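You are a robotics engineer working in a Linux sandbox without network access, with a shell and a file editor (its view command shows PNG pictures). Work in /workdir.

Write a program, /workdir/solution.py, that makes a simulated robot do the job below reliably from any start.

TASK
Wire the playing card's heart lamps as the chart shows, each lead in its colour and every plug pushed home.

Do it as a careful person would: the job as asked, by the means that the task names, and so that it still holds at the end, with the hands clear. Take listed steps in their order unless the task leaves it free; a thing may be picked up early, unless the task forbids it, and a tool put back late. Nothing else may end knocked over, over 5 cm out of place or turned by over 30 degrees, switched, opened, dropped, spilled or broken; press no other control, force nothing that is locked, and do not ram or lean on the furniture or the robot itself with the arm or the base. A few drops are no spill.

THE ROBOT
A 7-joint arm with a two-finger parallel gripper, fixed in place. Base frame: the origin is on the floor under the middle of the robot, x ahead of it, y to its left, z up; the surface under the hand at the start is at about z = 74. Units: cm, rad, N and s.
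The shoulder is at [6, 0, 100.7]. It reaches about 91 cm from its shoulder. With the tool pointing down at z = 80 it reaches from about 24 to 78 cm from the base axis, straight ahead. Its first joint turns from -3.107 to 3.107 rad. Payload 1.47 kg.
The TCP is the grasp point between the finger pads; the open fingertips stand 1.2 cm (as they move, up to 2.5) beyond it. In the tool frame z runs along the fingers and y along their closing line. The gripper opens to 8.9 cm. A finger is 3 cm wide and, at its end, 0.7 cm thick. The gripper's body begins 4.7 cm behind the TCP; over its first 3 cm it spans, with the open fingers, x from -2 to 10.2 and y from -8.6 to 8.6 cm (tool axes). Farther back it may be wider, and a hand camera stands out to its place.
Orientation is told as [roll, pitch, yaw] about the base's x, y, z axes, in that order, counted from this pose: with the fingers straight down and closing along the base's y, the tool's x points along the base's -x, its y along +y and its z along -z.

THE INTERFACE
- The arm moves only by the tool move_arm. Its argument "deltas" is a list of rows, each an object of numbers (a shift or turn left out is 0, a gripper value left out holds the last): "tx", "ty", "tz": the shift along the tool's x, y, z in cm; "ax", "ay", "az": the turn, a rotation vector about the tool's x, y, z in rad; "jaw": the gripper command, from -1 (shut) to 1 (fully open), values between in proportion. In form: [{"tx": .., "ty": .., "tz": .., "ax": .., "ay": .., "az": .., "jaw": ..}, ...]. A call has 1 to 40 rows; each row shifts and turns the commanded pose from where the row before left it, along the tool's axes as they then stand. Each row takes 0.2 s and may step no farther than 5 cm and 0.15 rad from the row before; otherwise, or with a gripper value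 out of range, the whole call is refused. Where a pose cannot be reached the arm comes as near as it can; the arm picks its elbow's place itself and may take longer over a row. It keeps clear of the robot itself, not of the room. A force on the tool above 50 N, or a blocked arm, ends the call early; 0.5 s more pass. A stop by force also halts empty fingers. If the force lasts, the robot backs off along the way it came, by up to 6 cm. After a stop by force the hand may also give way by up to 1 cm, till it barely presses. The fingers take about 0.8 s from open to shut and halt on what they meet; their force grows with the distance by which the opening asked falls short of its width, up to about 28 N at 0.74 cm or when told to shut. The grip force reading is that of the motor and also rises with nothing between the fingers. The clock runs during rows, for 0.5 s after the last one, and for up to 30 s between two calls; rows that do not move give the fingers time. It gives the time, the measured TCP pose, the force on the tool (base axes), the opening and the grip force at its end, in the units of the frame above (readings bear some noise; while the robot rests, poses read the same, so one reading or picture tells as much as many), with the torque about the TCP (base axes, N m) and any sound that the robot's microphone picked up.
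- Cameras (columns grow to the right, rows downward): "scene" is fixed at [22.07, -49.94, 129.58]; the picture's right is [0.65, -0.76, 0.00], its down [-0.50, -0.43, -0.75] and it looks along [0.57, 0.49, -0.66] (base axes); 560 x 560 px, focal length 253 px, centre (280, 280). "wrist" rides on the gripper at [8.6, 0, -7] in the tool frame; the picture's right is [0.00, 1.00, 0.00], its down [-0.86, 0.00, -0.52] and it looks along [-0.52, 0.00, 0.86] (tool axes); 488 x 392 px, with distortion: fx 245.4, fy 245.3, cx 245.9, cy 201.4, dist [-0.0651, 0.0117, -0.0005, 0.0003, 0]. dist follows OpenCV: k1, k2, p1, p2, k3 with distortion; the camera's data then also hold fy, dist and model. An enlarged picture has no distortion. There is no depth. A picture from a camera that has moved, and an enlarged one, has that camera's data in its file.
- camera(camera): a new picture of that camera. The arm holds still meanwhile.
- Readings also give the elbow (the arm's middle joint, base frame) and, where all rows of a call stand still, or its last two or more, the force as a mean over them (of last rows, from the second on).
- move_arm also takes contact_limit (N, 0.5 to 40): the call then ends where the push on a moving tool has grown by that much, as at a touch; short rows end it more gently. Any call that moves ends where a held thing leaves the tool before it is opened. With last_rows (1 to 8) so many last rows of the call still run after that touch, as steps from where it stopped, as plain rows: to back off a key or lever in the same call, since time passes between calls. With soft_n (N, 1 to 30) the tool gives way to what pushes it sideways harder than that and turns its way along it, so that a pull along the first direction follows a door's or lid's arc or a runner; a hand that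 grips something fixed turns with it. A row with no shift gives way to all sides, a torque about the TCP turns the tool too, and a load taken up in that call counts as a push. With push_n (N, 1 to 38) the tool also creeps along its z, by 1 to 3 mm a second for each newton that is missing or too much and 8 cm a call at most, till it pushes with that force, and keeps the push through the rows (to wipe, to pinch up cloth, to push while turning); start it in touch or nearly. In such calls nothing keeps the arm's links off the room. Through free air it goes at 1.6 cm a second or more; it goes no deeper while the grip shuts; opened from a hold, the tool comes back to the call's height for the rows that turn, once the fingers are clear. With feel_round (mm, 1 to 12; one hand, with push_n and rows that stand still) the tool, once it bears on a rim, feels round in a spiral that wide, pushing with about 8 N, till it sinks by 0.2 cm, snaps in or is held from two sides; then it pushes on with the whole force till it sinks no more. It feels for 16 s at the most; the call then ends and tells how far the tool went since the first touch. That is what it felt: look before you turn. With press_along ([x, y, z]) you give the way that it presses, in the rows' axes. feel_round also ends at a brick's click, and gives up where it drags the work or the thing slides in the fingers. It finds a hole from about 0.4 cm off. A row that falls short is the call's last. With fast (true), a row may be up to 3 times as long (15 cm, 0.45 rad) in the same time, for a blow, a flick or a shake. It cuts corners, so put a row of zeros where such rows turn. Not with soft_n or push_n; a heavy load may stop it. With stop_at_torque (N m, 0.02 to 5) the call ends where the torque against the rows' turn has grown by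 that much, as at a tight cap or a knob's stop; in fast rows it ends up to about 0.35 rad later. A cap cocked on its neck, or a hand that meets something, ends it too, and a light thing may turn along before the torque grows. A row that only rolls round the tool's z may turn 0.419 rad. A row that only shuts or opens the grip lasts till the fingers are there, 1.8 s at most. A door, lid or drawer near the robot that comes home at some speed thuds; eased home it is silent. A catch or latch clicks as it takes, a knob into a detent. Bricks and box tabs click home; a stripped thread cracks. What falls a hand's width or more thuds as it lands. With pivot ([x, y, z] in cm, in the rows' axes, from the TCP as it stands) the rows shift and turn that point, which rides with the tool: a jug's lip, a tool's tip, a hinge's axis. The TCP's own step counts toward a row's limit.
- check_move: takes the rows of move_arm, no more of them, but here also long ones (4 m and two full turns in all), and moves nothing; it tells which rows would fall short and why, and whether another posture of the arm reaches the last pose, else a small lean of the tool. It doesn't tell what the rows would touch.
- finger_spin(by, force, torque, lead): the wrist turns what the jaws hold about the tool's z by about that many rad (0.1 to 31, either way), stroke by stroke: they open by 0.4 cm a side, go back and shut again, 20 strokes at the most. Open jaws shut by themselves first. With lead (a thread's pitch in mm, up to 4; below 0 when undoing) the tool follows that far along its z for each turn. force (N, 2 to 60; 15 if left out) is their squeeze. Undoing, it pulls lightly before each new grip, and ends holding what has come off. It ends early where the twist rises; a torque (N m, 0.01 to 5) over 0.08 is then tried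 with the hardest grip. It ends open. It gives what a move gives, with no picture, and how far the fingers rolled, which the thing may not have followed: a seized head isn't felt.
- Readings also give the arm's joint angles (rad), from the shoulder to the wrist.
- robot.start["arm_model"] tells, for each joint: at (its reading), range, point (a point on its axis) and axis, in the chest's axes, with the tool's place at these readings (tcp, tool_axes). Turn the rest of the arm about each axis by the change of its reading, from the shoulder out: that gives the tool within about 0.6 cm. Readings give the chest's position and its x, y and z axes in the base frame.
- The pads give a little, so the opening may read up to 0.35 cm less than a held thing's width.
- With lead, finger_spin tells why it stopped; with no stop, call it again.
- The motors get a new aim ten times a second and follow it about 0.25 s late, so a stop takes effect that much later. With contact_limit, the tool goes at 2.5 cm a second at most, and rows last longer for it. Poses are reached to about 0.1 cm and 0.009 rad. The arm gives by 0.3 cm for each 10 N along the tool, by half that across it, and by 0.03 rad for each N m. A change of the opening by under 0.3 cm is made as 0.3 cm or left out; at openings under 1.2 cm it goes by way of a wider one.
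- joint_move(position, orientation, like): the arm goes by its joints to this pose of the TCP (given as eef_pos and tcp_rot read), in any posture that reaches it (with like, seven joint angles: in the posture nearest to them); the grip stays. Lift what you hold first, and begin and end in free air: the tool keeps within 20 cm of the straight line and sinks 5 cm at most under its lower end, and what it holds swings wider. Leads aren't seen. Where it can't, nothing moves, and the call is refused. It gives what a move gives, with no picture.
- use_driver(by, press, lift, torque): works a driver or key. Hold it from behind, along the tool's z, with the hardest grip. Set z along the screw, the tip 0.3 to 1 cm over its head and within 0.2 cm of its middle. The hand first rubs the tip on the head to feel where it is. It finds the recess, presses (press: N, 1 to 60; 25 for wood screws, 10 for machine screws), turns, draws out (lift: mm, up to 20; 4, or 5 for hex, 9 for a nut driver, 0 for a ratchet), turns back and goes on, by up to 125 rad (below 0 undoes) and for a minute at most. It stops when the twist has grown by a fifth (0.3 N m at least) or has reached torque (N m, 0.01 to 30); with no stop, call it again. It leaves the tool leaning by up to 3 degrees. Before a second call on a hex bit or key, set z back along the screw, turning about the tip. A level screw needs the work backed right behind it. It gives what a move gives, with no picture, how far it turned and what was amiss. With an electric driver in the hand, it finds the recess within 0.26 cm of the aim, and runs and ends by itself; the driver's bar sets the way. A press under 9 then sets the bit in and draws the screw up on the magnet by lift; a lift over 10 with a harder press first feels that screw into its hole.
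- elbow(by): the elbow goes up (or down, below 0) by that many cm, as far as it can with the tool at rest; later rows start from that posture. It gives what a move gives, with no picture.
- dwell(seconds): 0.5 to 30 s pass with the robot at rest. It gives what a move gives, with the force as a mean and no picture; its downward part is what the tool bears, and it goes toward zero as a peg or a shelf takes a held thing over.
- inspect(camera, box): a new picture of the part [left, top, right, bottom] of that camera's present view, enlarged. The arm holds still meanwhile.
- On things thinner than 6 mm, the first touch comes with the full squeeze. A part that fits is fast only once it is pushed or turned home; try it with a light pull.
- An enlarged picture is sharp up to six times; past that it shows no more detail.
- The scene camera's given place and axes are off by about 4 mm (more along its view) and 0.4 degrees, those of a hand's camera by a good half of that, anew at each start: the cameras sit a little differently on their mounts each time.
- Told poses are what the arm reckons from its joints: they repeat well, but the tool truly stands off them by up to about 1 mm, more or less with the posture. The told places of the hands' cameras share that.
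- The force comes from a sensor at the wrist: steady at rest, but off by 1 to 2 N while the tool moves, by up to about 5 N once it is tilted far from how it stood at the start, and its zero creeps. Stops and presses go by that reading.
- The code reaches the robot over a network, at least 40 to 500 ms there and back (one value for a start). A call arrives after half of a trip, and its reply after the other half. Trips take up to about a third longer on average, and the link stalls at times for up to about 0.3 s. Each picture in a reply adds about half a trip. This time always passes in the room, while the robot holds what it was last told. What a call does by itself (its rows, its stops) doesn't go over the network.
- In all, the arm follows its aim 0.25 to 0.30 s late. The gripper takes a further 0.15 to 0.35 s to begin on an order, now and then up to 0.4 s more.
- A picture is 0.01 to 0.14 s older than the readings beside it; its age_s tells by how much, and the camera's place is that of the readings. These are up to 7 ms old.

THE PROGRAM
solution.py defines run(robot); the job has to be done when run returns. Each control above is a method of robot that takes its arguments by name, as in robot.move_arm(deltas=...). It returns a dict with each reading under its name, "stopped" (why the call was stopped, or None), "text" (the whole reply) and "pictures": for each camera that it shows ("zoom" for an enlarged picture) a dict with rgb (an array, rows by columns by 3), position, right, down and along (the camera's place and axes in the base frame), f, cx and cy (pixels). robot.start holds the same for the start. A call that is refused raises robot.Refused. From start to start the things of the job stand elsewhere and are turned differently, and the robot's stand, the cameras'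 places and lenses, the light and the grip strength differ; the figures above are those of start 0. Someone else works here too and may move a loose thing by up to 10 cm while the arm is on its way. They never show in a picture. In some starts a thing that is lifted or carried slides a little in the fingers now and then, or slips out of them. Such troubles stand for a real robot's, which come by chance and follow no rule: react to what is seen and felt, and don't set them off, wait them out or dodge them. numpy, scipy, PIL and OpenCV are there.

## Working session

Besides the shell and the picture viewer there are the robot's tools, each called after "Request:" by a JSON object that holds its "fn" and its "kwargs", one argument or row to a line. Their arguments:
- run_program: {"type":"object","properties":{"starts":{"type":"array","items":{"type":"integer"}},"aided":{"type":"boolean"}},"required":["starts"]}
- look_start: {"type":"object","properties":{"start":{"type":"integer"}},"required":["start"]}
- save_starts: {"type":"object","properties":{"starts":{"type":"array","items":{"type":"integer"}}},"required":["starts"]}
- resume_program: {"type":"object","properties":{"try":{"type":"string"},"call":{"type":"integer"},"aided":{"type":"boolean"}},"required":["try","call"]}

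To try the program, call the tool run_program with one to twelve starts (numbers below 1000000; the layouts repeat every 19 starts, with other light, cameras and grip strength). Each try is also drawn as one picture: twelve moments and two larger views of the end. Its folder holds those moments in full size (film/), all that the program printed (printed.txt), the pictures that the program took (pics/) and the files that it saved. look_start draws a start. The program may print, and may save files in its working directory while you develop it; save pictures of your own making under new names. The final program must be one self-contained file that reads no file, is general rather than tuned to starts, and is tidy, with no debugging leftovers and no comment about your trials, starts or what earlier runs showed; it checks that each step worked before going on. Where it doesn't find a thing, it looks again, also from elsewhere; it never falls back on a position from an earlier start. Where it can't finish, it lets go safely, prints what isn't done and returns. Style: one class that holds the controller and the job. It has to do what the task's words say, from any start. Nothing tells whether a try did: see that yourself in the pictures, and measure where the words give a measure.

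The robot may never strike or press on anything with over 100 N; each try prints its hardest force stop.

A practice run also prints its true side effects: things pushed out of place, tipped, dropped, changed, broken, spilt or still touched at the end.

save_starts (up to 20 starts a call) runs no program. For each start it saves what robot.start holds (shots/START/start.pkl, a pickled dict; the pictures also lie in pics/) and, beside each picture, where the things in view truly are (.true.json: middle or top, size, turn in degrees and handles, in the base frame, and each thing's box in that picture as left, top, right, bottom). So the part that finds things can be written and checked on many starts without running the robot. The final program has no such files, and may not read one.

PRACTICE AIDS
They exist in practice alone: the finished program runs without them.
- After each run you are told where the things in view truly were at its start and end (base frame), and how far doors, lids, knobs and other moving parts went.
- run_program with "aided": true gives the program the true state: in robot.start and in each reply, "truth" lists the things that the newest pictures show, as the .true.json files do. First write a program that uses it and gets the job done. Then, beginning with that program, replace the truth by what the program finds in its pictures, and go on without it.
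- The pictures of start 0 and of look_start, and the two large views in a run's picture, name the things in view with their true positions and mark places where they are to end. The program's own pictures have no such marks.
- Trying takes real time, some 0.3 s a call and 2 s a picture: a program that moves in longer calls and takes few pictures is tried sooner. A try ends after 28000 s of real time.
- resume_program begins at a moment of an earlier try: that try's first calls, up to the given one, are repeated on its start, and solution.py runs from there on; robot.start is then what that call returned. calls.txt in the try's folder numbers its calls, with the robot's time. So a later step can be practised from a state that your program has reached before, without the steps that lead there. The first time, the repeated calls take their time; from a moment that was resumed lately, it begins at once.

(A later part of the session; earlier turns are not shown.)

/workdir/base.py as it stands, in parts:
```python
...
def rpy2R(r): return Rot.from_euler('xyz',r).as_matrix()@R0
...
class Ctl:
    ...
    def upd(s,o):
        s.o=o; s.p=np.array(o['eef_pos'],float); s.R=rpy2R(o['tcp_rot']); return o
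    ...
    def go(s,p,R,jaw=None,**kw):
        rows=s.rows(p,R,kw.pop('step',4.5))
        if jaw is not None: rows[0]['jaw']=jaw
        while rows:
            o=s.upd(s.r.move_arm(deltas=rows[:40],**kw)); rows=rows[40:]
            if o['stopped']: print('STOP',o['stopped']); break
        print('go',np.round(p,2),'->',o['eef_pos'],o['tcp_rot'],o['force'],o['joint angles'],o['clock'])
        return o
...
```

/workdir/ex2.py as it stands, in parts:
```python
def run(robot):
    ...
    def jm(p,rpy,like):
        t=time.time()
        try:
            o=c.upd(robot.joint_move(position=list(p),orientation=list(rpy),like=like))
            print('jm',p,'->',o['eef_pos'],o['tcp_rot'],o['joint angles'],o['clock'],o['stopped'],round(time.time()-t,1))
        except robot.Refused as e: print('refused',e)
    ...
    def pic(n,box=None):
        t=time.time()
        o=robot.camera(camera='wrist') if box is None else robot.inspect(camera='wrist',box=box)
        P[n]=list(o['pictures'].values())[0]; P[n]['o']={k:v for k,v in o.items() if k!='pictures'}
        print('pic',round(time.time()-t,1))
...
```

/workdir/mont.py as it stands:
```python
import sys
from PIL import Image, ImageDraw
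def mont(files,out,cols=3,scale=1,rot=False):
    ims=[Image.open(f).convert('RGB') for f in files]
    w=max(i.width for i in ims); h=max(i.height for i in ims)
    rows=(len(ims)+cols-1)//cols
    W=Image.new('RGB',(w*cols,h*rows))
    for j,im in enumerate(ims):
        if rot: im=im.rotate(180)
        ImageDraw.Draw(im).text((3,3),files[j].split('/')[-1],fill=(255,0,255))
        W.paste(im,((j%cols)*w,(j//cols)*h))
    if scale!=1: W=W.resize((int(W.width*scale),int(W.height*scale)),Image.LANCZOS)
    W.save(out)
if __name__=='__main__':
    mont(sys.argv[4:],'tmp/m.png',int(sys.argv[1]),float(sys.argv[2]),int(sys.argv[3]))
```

View /workdir/tmp/m.png

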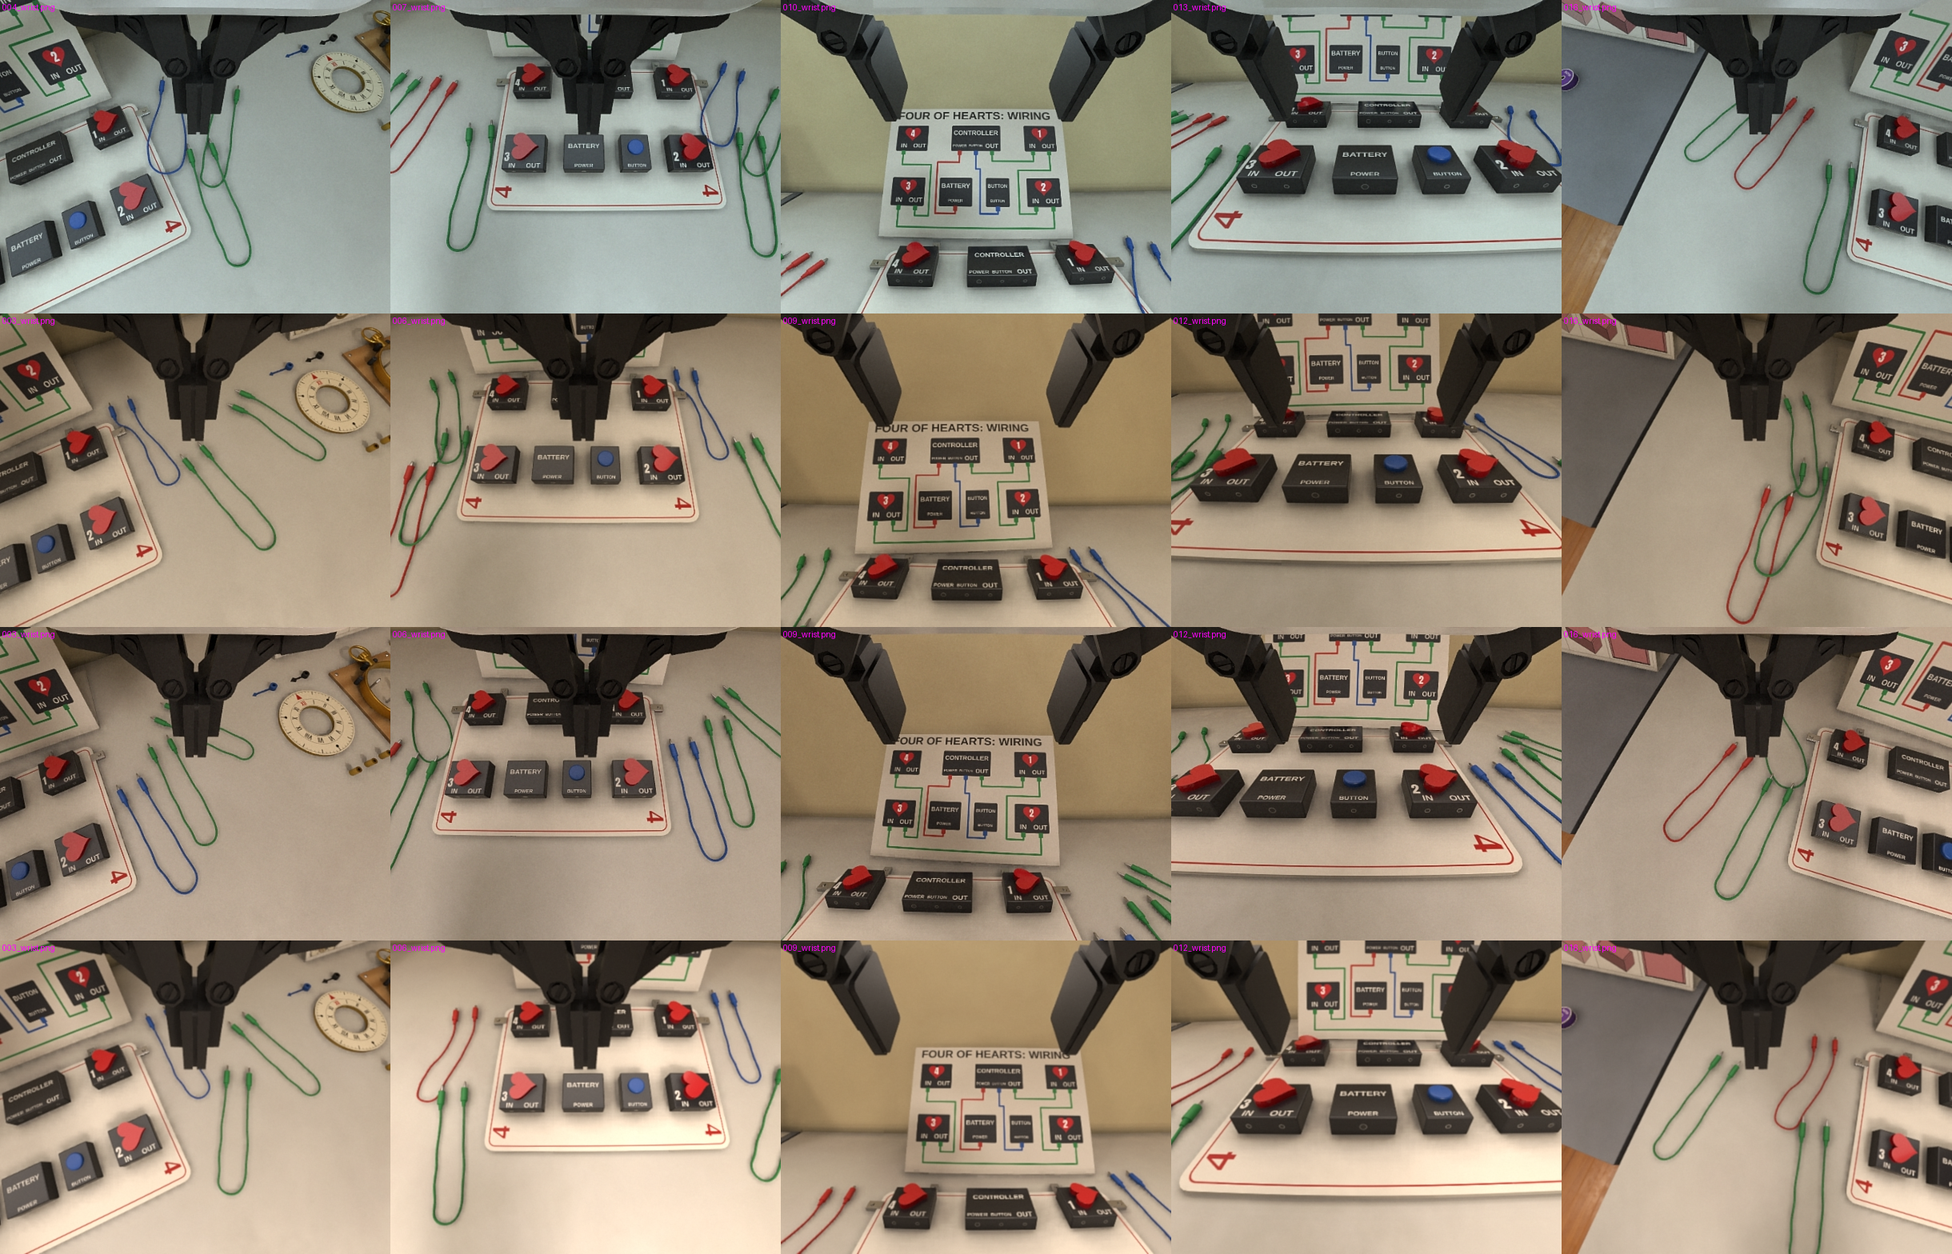

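```bash
cd /workdir; cat > vis.py <<'EOF'
import numpy as np, cv2, pickle, json
def project(pic,P):
    d=np.asarray(P,float)-pic['position']
    z=d@pic['along']; z=np.where(z>1e-3,z,1e-3); x=d@pic['right']/z; y=d@pic['down']/z
    if 'dist' in pic:
        k1,k2,p1,p2,k3=pic['dist']; r2=np.minimum(x*x+y*y,4); g=1+k1*r2+k2*r2**2+k3*r2**3
        x,y=x*g+2*p1*x*y+p2*(r2+2*x*x), y*g+p1*(r2+2*y*y)+2*p2*x*y
    return np.stack([pic['f']*x+pic['cx'],pic.get('fy',pic['f'])*y+pic['cy']],-1)
def ray(pic,uv):
    uv=np.asarray(uv,float)
    x=(uv[...,0]-pic['cx'])/pic['f']; y=(uv[...,1]-pic['cy'])/pic.get('fy',pic['f'])
    if 'dist' in pic:
        u=cv2.undistortPoints(np.stack([x,y],-1).reshape(-1,1,2),np.eye(3),np.array(pic['dist'])).reshape(x.shape+(2,)); x,y=u[...,0],u[...,1]
    return x[...,None]*pic['right']+y[...,None]*pic['down']+pic['along']
def onz(pic,uv,z):
    r=ray(pic,uv); return pic['position']+r*((z-pic['position'][2])/r[...,2])[...,None]
def ortho(pic,z,x0,x1,y0,y1,res=0.1):
    X,Y=np.meshgrid(np.arange(x1,x0,-res),np.arange(y1,y0,-res),indexing='ij')
    uv=project(pic,np.stack([X,Y,np.full_like(X,z)],-1)).astype(np.float32)
    return cv2.remap(pic['rgb'],uv[...,0]-0.5,uv[...,1]-0.5,cv2.INTER_CUBIC)
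def load(path):
    d=json.load(open(path+'.json')); d={k:(np.array(v) if isinstance(v,list) else v) for k,v in d.items()}
    d['rgb']=cv2.imread(path+'.png')[...,::-1].copy(); return d
def save(name,im): cv2.imwrite(name,im[...,::-1] if im.ndim==3 else im)
def grid(im,x0,x1,y0,y1,res,step=5):
    im=im.copy()
    for x in np.arange(np.ceil(x0/step)*step,x1,step):
        r=int(round((x1-x)/res)); cv2.line(im,(0,r),(12,r),(255,255,0),1); cv2.putText(im,'%g'%x,(12,r+4),0,0.4,(255,0,255),1)
    for y in np.arange(np.ceil(y0/step)*step,y1,step):
        c=int(round((y1-y)/res)); cv2.line(im,(c,0),(c,12),(255,255,0),1); cv2.putText(im,'%g'%y,(c-8,24),0,0.4,(255,0,255),1)
    return im
EOF
python3 -c "
from vis import *
ims=[]
for i in range(4):
    P=pickle.load(open(f'runs/003_start{i}/P.pkl','rb'))
    a=(48,88,-28,24)
    ims.append(np.hstack([grid(ortho(P[k],76.6,*a,0.1),*a,0.1) for k in ('card','chart','left')]))
save('tmp/m.png',np.vstack(ims))
"
```

```text
(no output)
```

View /workdir/tmp/m.png

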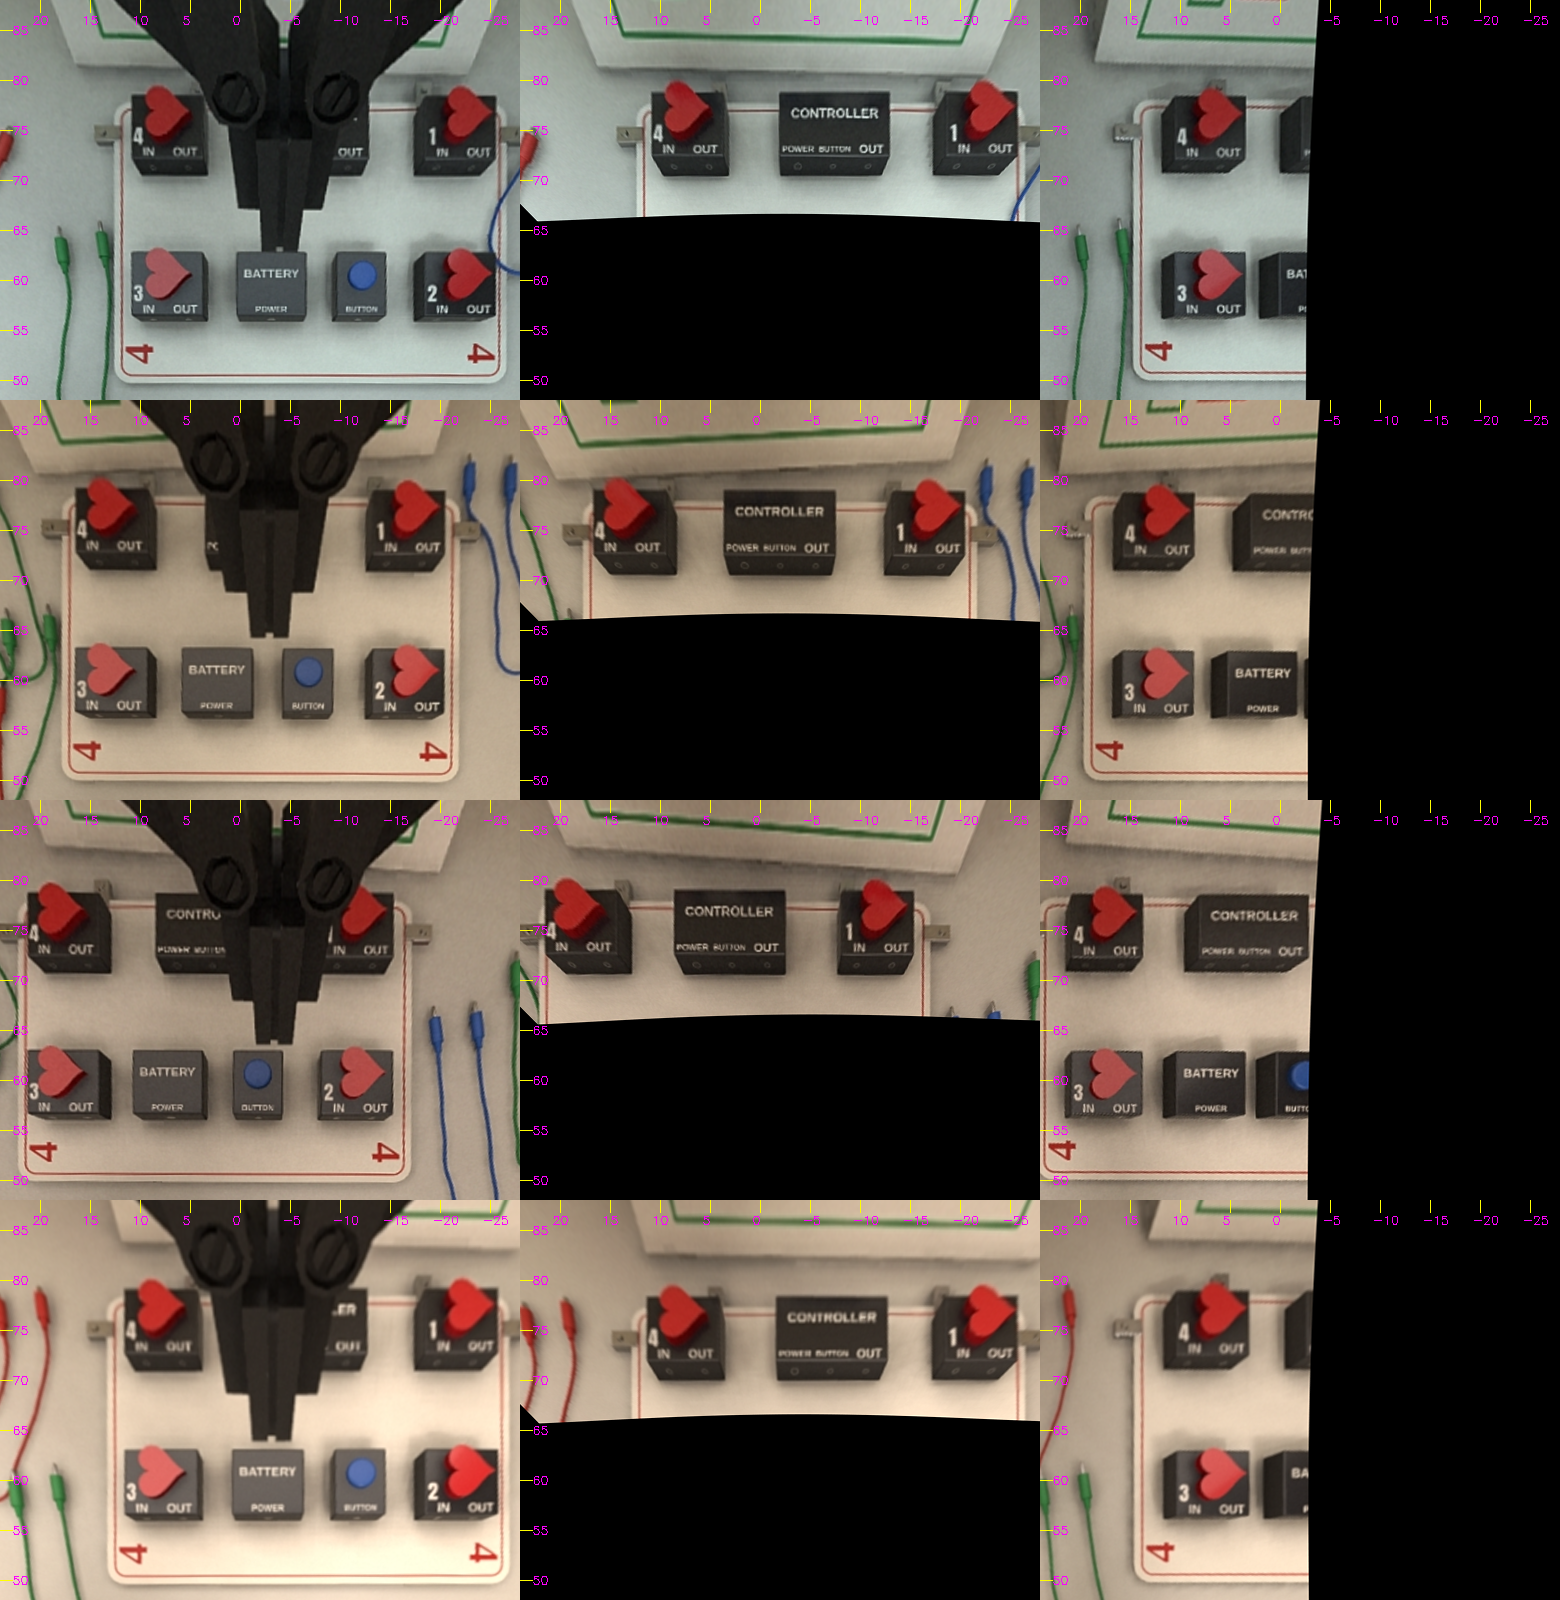

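```bash
cd /workdir; cat >> base.py <<'EOF'
    def jm(s,p,rpy,like):
        o=s.upd(s.r.joint_move(position=[float(v) for v in p],orientation=[float(v) for v in rpy],like=like))
        print('jm',p,'->',o['eef_pos'],o['tcp_rot'],o['joint angles'],o['clock'],o['stopped'])
    def jaw(s,w):
        o=s.upd(s.r.move_arm(deltas=[{'jaw':float(np.clip(w/8.9*2-1,-1,1))}])); print('jaw',w,o['opening'],o['gripper_force'],o['clock'])
    def pic(s,n,box=None,cam='wrist'):
        o=s.r.camera(camera=cam) if box is None else s.r.inspect(camera=cam,box=[int(b) for b in box])
        if not hasattr(s,'P'): s.P={}
        s.P[n]=list(o['pictures'].values())[0]; s.P[n]['o']={k:v for k,v in s.o.items() if k!='pictures'}
        pickle.dump(s.P,open('P.pkl','wb')); return s.P[n]
    def zoom(s,n,P,k,cam='wrist'):
        if cam=='wrist':
            q=s.R.T@(np.array(P)-s.p)-[8.6,0,-7]; z=q@[-.52,0,.854]; u=245.9+245.4*q[1]/z; v=201.4+245.4*(q@[-.854,0,-.52])/z; w,h=244/k,196/k
        else:
            c=s.r.start['pictures']['scene']; d=np.array(P)-c['position']; u=280+c['f']*(d@c['right'])/(d@c['along']); v=280+c['f']*(d@c['down'])/(d@c['along']); w=h=280/k
        return s.pic(n,[u-w,v-h,u+w,v+h],cam)
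EOF
cat > ex3.py <<'EOF'
def run(robot):
    c=Ctl(robot)
    c.go([48,26,85],rpy2R([0,0,0]))
    for w in (0,1.2,2.2,3.2,4.5,8.9):
        c.jaw(w)
        c.go([48,27,77.2],rpy2R([0,0,0]))
        o=c.go([48,27,74.5],rpy2R([0,0,0]),contact_limit=2,step=0.1)
        o=robot.dwell(seconds=0.5); print('TOUCH',w,o['opening'],o['eef_pos'],o['force'])
        c.upd(o)
        c.go([48,27,79],rpy2R([0,0,0]))
    c.jaw(3)
    R=rpy2R([0,0,np.radians(8)])
    c.go([62,19.2,84],R)
    c.zoom('p0',[64.1,19.5,74.6],3)
    c.go([63.6,19.43,79],R)
    c.zoom('p1',[64.1,19.5,74.6],3)
    c.go([63.6,19.43,76.7],R,contact_limit=4)
    c.zoom('p2',[64.1,19.5,74.6],3)
    c.jaw(-1)
    c.zoom('p3',[64.1,19.5,74.6],3)
    c.go([63.6,19.43,84],R)
    c.zoom('p4',c.p-[0,0,2],4)
    c.zoom('s4',c.p-[0,0,0],6,'scene')
    c.go([52,9,84],rpy2R([0,0,0]))
    c.pic('w5')
    c.zoom('p5',[56.5,8,75.6],4)
    c.go([50,8,78],rpy2R([0,0,0]))
    c.pic('w6')
    c.zoom('p6',[56.5,8,75.6],4)
    c.zoom('s6',c.p+[3,0,0],6,'scene')
    c.pic('s7',None,'scene')
EOF
cat base.py ex3.py > solution.py
```

```text
(no output)
```

Request:
{"fn": "run_program", "kwargs": {
  "starts": [0]
}}

```text
start 0: the program ran to its end; ended at 59 s after 51 calls; force stops 0; side effects: card green lead a is still touched; picture: runs/004_start0/film.png
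truly, at the start (base frame, cm): red lead middle [64.6, 31.9, 74.2]; red plug middle [76.5, 29.9, 74.6], turned -110.0 degrees; red plug middle [75.0, 25.7, 74.6], turned -110.0 degrees; blue lead middle [69.3, -31.5, 74.5]; blue plug middle [80.9, -35.1, 74.6], turned -119.0 degrees; blue plug middle [78.8, -38.9, 74.6], turned -119.0 degrees; green lead middle [50.8, -34.2, 74.3]; green plug middle [63.2, -33.7, 74.6], turned -102.0 degrees; green plug middle [62.4, -38.2, 74.6], turned -98.0 degrees; green lead middle [63.2, -39.9, 74.2]; green plug middle [74.1, -45.5, 74.6], turned -127.0 degrees; green plug middle [71.5, -49.0, 74.6], turned -127.0 degrees; green lead middle [52.3, 17.3, 74.2]; green plug middle [64.1, 19.5, 74.6], turned -82.0 degrees; green plug middle [64.7, 15.2, 74.6], turned -82.0 degrees; green lead middle [66.6, 42.3, 74.2]
truly, at the end (base frame, cm): red lead middle [64.6, 31.9, 74.2]; red plug middle [76.5, 29.9, 74.6], turned -110.0 degrees; red plug middle [75.0, 25.7, 74.6], turned -110.0 degrees; blue lead middle [69.3, -31.5, 74.5]; blue plug middle [80.9, -35.1, 74.6], turned -119.0 degrees; blue plug middle [78.8, -38.9, 74.6], turned -119.0 degrees; green lead middle [50.8, -34.2, 74.3]; green plug middle [63.2, -33.7, 74.6], turned -102.0 degrees; green plug middle [62.4, -38.2, 74.6], turned -98.0 degrees; green lead middle [63.2, -39.9, 74.2]; green plug middle [74.1, -45.5, 74.6], turned -127.0 degrees; green plug middle [71.5, -49.0, 74.6], turned -127.0 degrees; green lead middle [47.6, 16.4, 74.5]; green plug middle [50.5, 8.1, 76.0], turned -90.0 degrees; green plug middle [61.9, 15.4, 74.6], turned -90.0 degrees; green lead middle [66.6, 42.3, 74.2]
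 got
go [48.  27.  74.5] -> [48.05, 27.03, 76.5] [0.002, 0.0, -0.002] [0.0, 0.2, 0.5] [0.398, 0.429, 0.173, 2.126, -0.126, 0.595, -2.48] 26.4
TOUCH 3.2 3.2 [48.05, 27.03, 76.5] [-0.1, -0.1, 0.3]
go [48 27 79] -> [47.91, 26.98, 78.95] [0.002, 0.0, -0.002] [-0.2, 0.1, -0.2] [0.386, 0.37, 0.188, 2.128, -0.11, 0.651, -2.491] 28.4
jaw 4.5 4.46 0.0 29.6
go [48.  27.  77.2] -> [47.98, 26.98, 77.16] [0.002, 0.0, -0.002] [-0.2, -0.2, 0.3] [0.389, 0.412, 0.183, 2.128, -0.126, 0.611, -2.48] 30.5
STOP stopped in row 10: the force on the tool changed by as much as was asked; the commanded pose now lies on the row's line, as far along as the tool got
go [48.  27.  74.5] -> [48.04, 26.97, 76.37] [0.002, 0.0, -0.002] [0.2, 0.1, 0.4] [0.391, 0.431, 0.18, 2.128, -0.133, 0.592, -2.477] 33.2
TOUCH 4.5 4.46 [48.04, 26.96, 76.37] [0.3, 0.0, 0.6]
go [48 27 79] -> [47.95, 26.95, 79.02] [-0.002, 0.002, -0.002] [-0.3, -0.9, -0.1] [0.379, 0.372, 0.197, 2.124, -0.117, 0.658, -2.487] 35.1
jaw 8.9 8.89 0.1 37.1
go [48.  27.  77.2] -> [48.01, 27.01, 77.16] [-0.002, 0.002, 0.007] [-0.3, -0.6, 0.1] [0.382, 0.415, 0.192, 2.122, -0.134, 0.616, -2.482] 38.0
STOP stopped in row 22: the force on the tool changed by as much as was asked; the commanded pose now lies on the row's line, as far along as the tool got
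go [48.  27.  74.5] -> [48.04, 27.07, 75.24] [0.0, 0.0, -0.002] [-0.5, -0.4, 0.8] [0.387, 0.461, 0.183, 2.122, -0.152, 0.569, -2.461] 43.0
TOUCH 8.9 8.89 [48.04, 27.08, 75.24] [-0.5, -0.2, 0.6]
go [48 27 79] -> [47.9, 26.92, 78.98] [0.0, -0.002, -0.002] [-0.1, -0.1, -0.2] [0.365, 0.37, 0.209, 2.128, -0.126, 0.654, -2.478] 45.0
jaw 3 3.02 0.0 46.6
go [62.  19.2 84. ] -> [62.07, 19.33, 84.06] [0.0, 0.0, 0.147] [-0.2, 0.2, 0.1] [0.166, 0.553, 0.199, 1.669, -0.129, 0.934, -2.875] 48.1
go [63.6  19.43 79.  ] -> [63.57, 19.34, 79.0] [-0.002, 0.001, 0.136] [0.0, 0.1, 0.3] [0.173, 0.677, 0.185, 1.62, -0.157, 0.859, -2.855] 49.5
go [63.6  19.43 76.7 ] -> [63.62, 19.4, 76.7] [-0.002, -0.002, 0.143] [0.5, -0.1, 0.1] [0.199, 0.717, 0.154, 1.621, -0.141, 0.812, -2.873] 51.3
jaw -1 1.15 27.9 53.0
go [63.6  19.43 84.  ] -> [63.62, 19.45, 84.05] [0.002, 0.002, 0.134] [0.1, -0.1, -0.1] [0.178, 0.602, 0.183, 1.587, -0.124, 0.967, -2.876] 54.5
go [52  9 84] -> [52.03, 8.92, 83.9] [0.0, -0.005, 0.005] [0.2, 0.0, -0.1] [0.024, 0.18, 0.169, 2.224, -0.045, 0.737, -2.922] 56.4
go [50  8 78] -> [50.08, 8.08, 78.15] [-0.002, 0.0, -0.002] [0.0, -0.1, -0.1] [0.021, 0.258, 0.157, 2.327, -0.079, 0.562, -2.901] 57.8
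```

```bash
cd /workdir; python3 mont.py 4 1 1 $(ls runs/004_start0/pics/*.png | tail -n +3)
```

```text
(no output)
```

View /workdir/tmp/m.png

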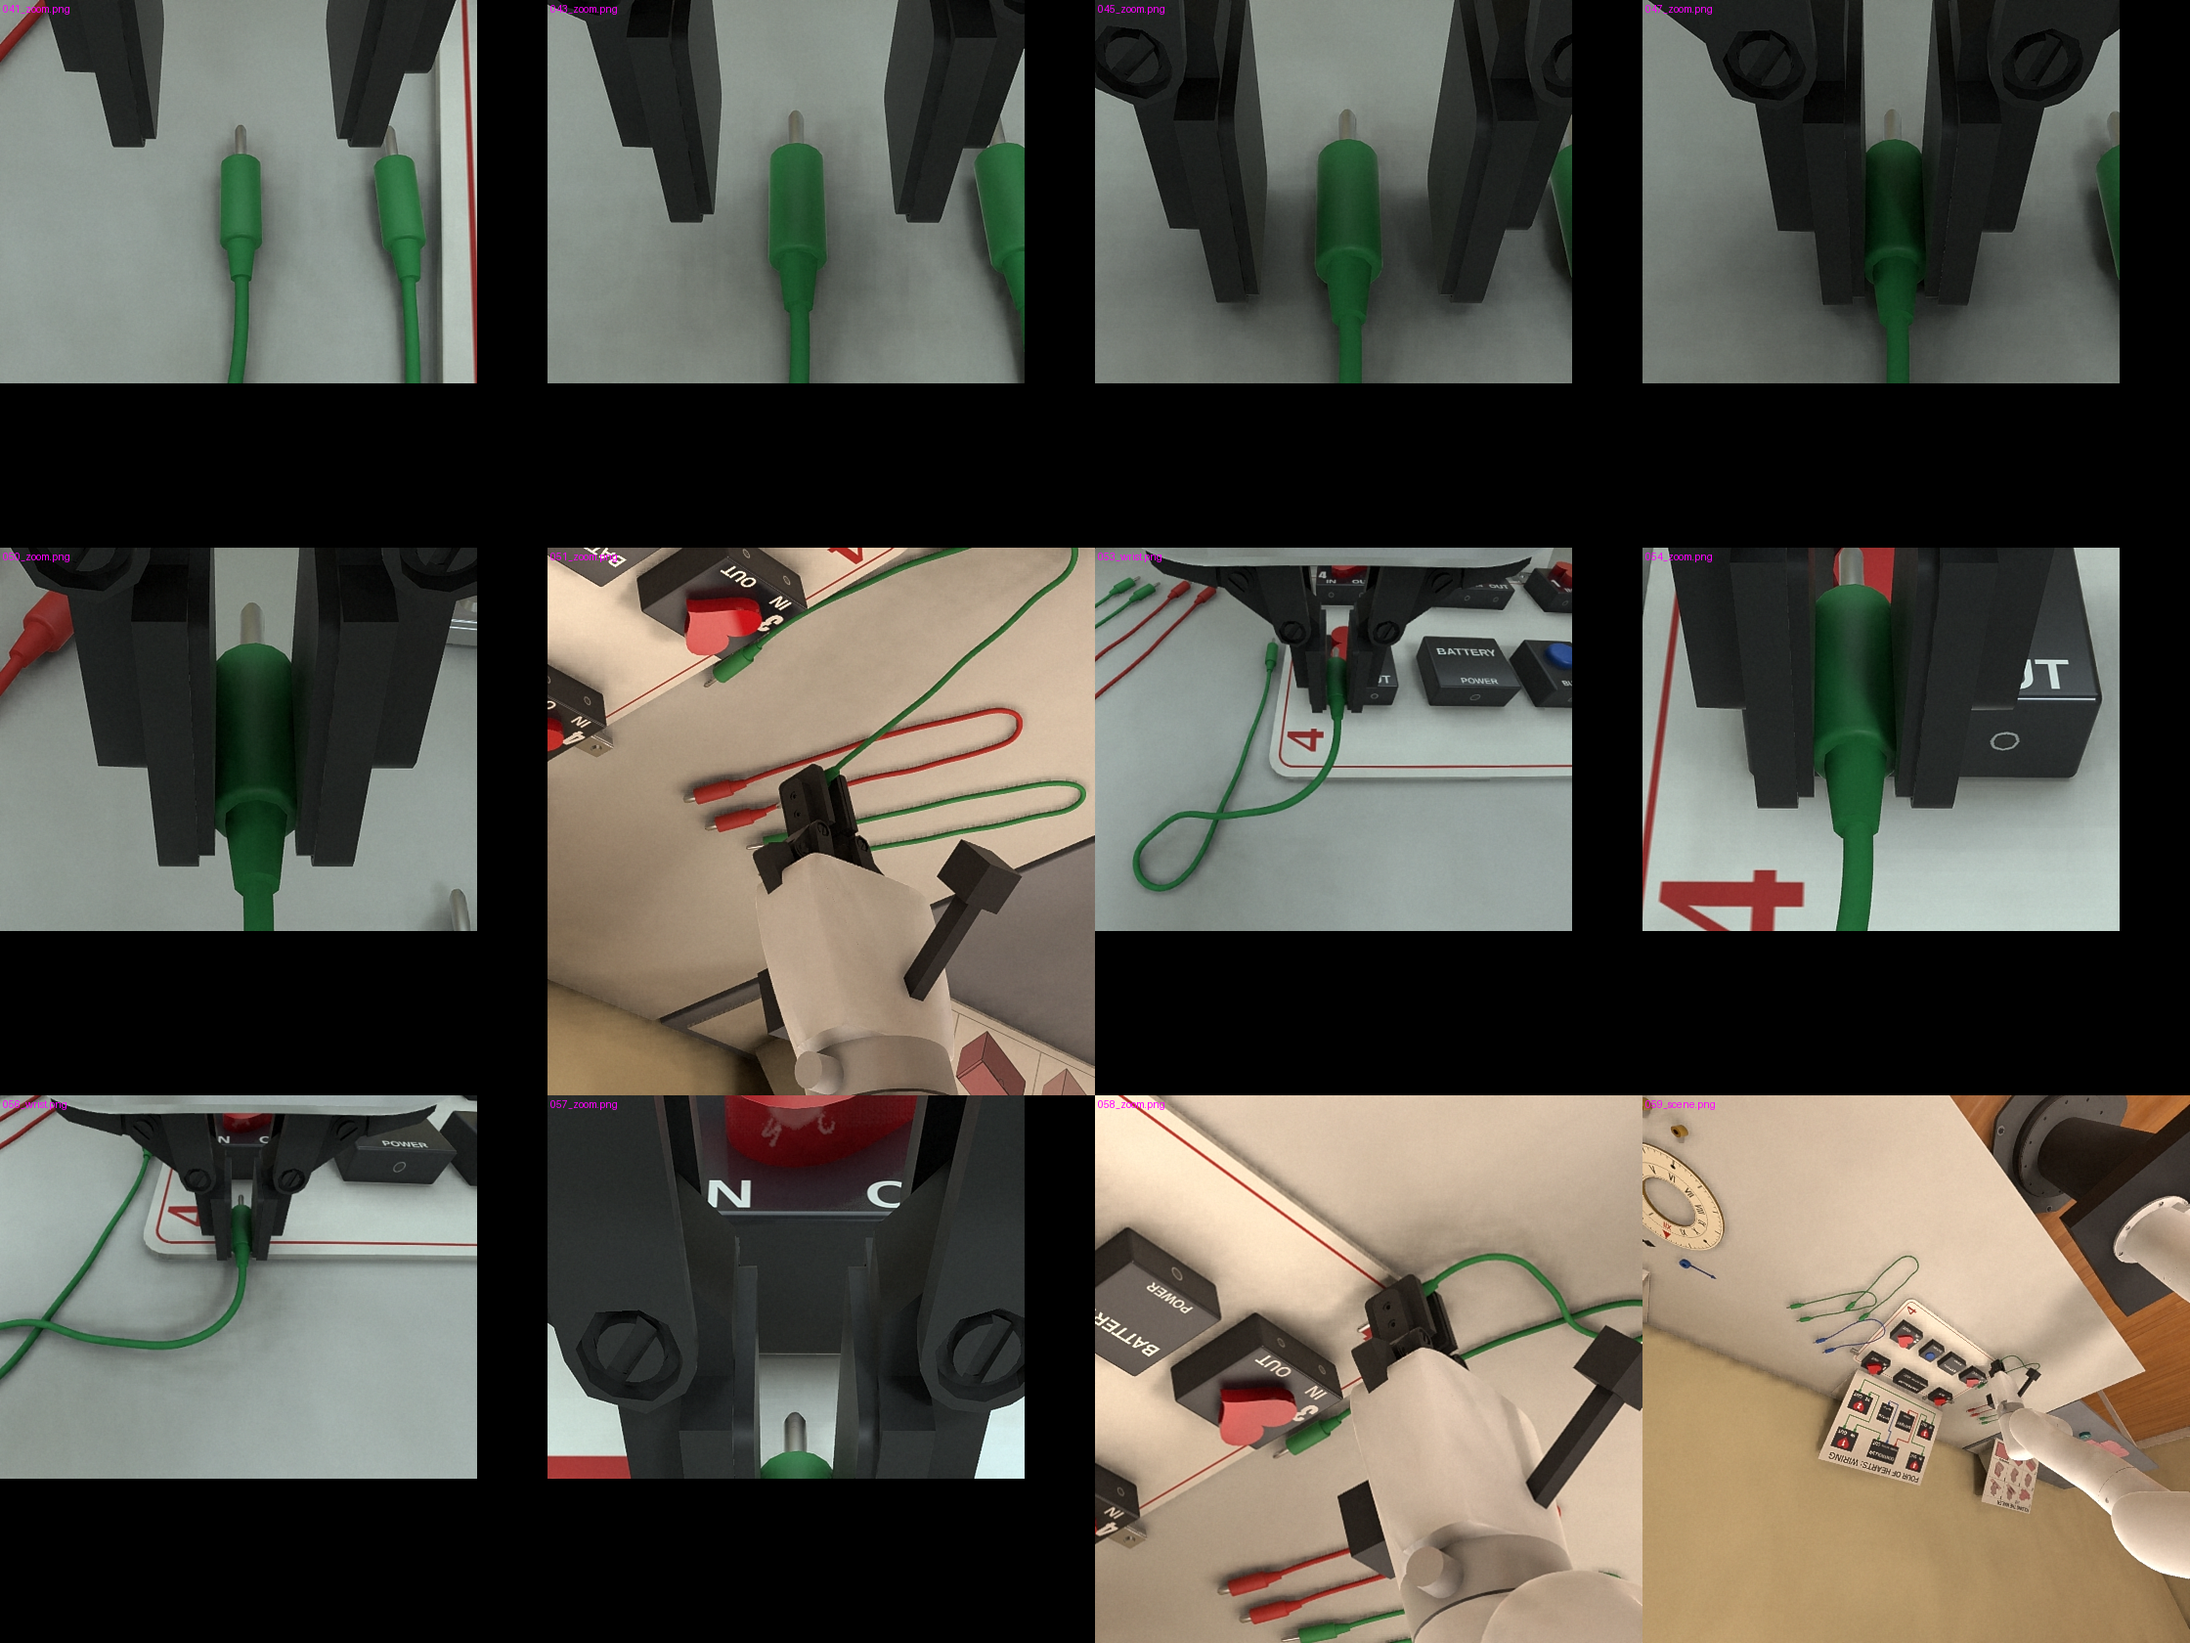

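```bash
cd /workdir; grep TOUCH runs/004_start0/printed.txt; python3 -c "
from vis import *
P=pickle.load(open('runs/004_start0/P.pkl','rb'))
ims=[]
for k in ('p0','p1','p2','p4','p5','p6'):
    p=P[k]; print(k,p['position'],p['f'],p['cx'],p['cy'],p['o']['eef_pos'],p['along'])
    im=cv2.resize(p['rgb'],None,fx=1.5,fy=1.5,interpolation=cv2.INTER_CUBIC); im=(255*(im/255.)**0.6).astype(np.uint8); ims.append(im)
save('tmp/m.png',np.vstack([np.hstack(ims[:3]),np.hstack(ims[3:])]))
"
```

```text
TOUCH 0 0.0 [47.98, 26.98, 76.44] [-0.1, -0.3, 0.0]
TOUCH 1.2 1.19 [48.05, 26.99, 76.54] [-0.2, -0.2, 0.1]
TOUCH 2.2 2.2 [48.04, 27.03, 76.55] [-0.3, 0.1, 0.0]
TOUCH 3.2 3.2 [48.05, 27.03, 76.5] [-0.1, -0.1, 0.3]
TOUCH 4.5 4.46 [48.04, 26.96, 76.37] [0.3, 0.0, 0.6]
TOUCH 8.9 8.89 [48.04, 27.08, 75.24] [-0.5, -0.2, 0.6]
p0 [53.69 17.96 91.08] 724.3 251.3 177.1 [62.07, 19.33, 84.06] [ 0.5134  0.0721 -0.8551]
p1 [55.11 18.18 85.99] 726.4 240.7 100.0 [63.57, 19.34, 79.0] [ 0.5136  0.0661 -0.8555]
p2 [55.17 18.19 83.68] 716.0 243.7 18.7 [63.62, 19.4, 76.7] [ 0.5138  0.0712 -0.855 ]
p4 [55.21 18.26 91.07] 963.8 247.7 -18.2 [63.62, 19.45, 84.05] [ 0.5113  0.0689 -0.8566]
p5 [43.5   8.88 90.86] 967.3 291.9 41.0 [52.03, 8.92, 83.9] [ 0.5206  0.0013 -0.8538]
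p6 [41.5   8.06 85.13] 925.1 251.6 -271.5 [50.08, 8.08, 78.15] [ 0.5162 -0.0038 -0.8565]
```

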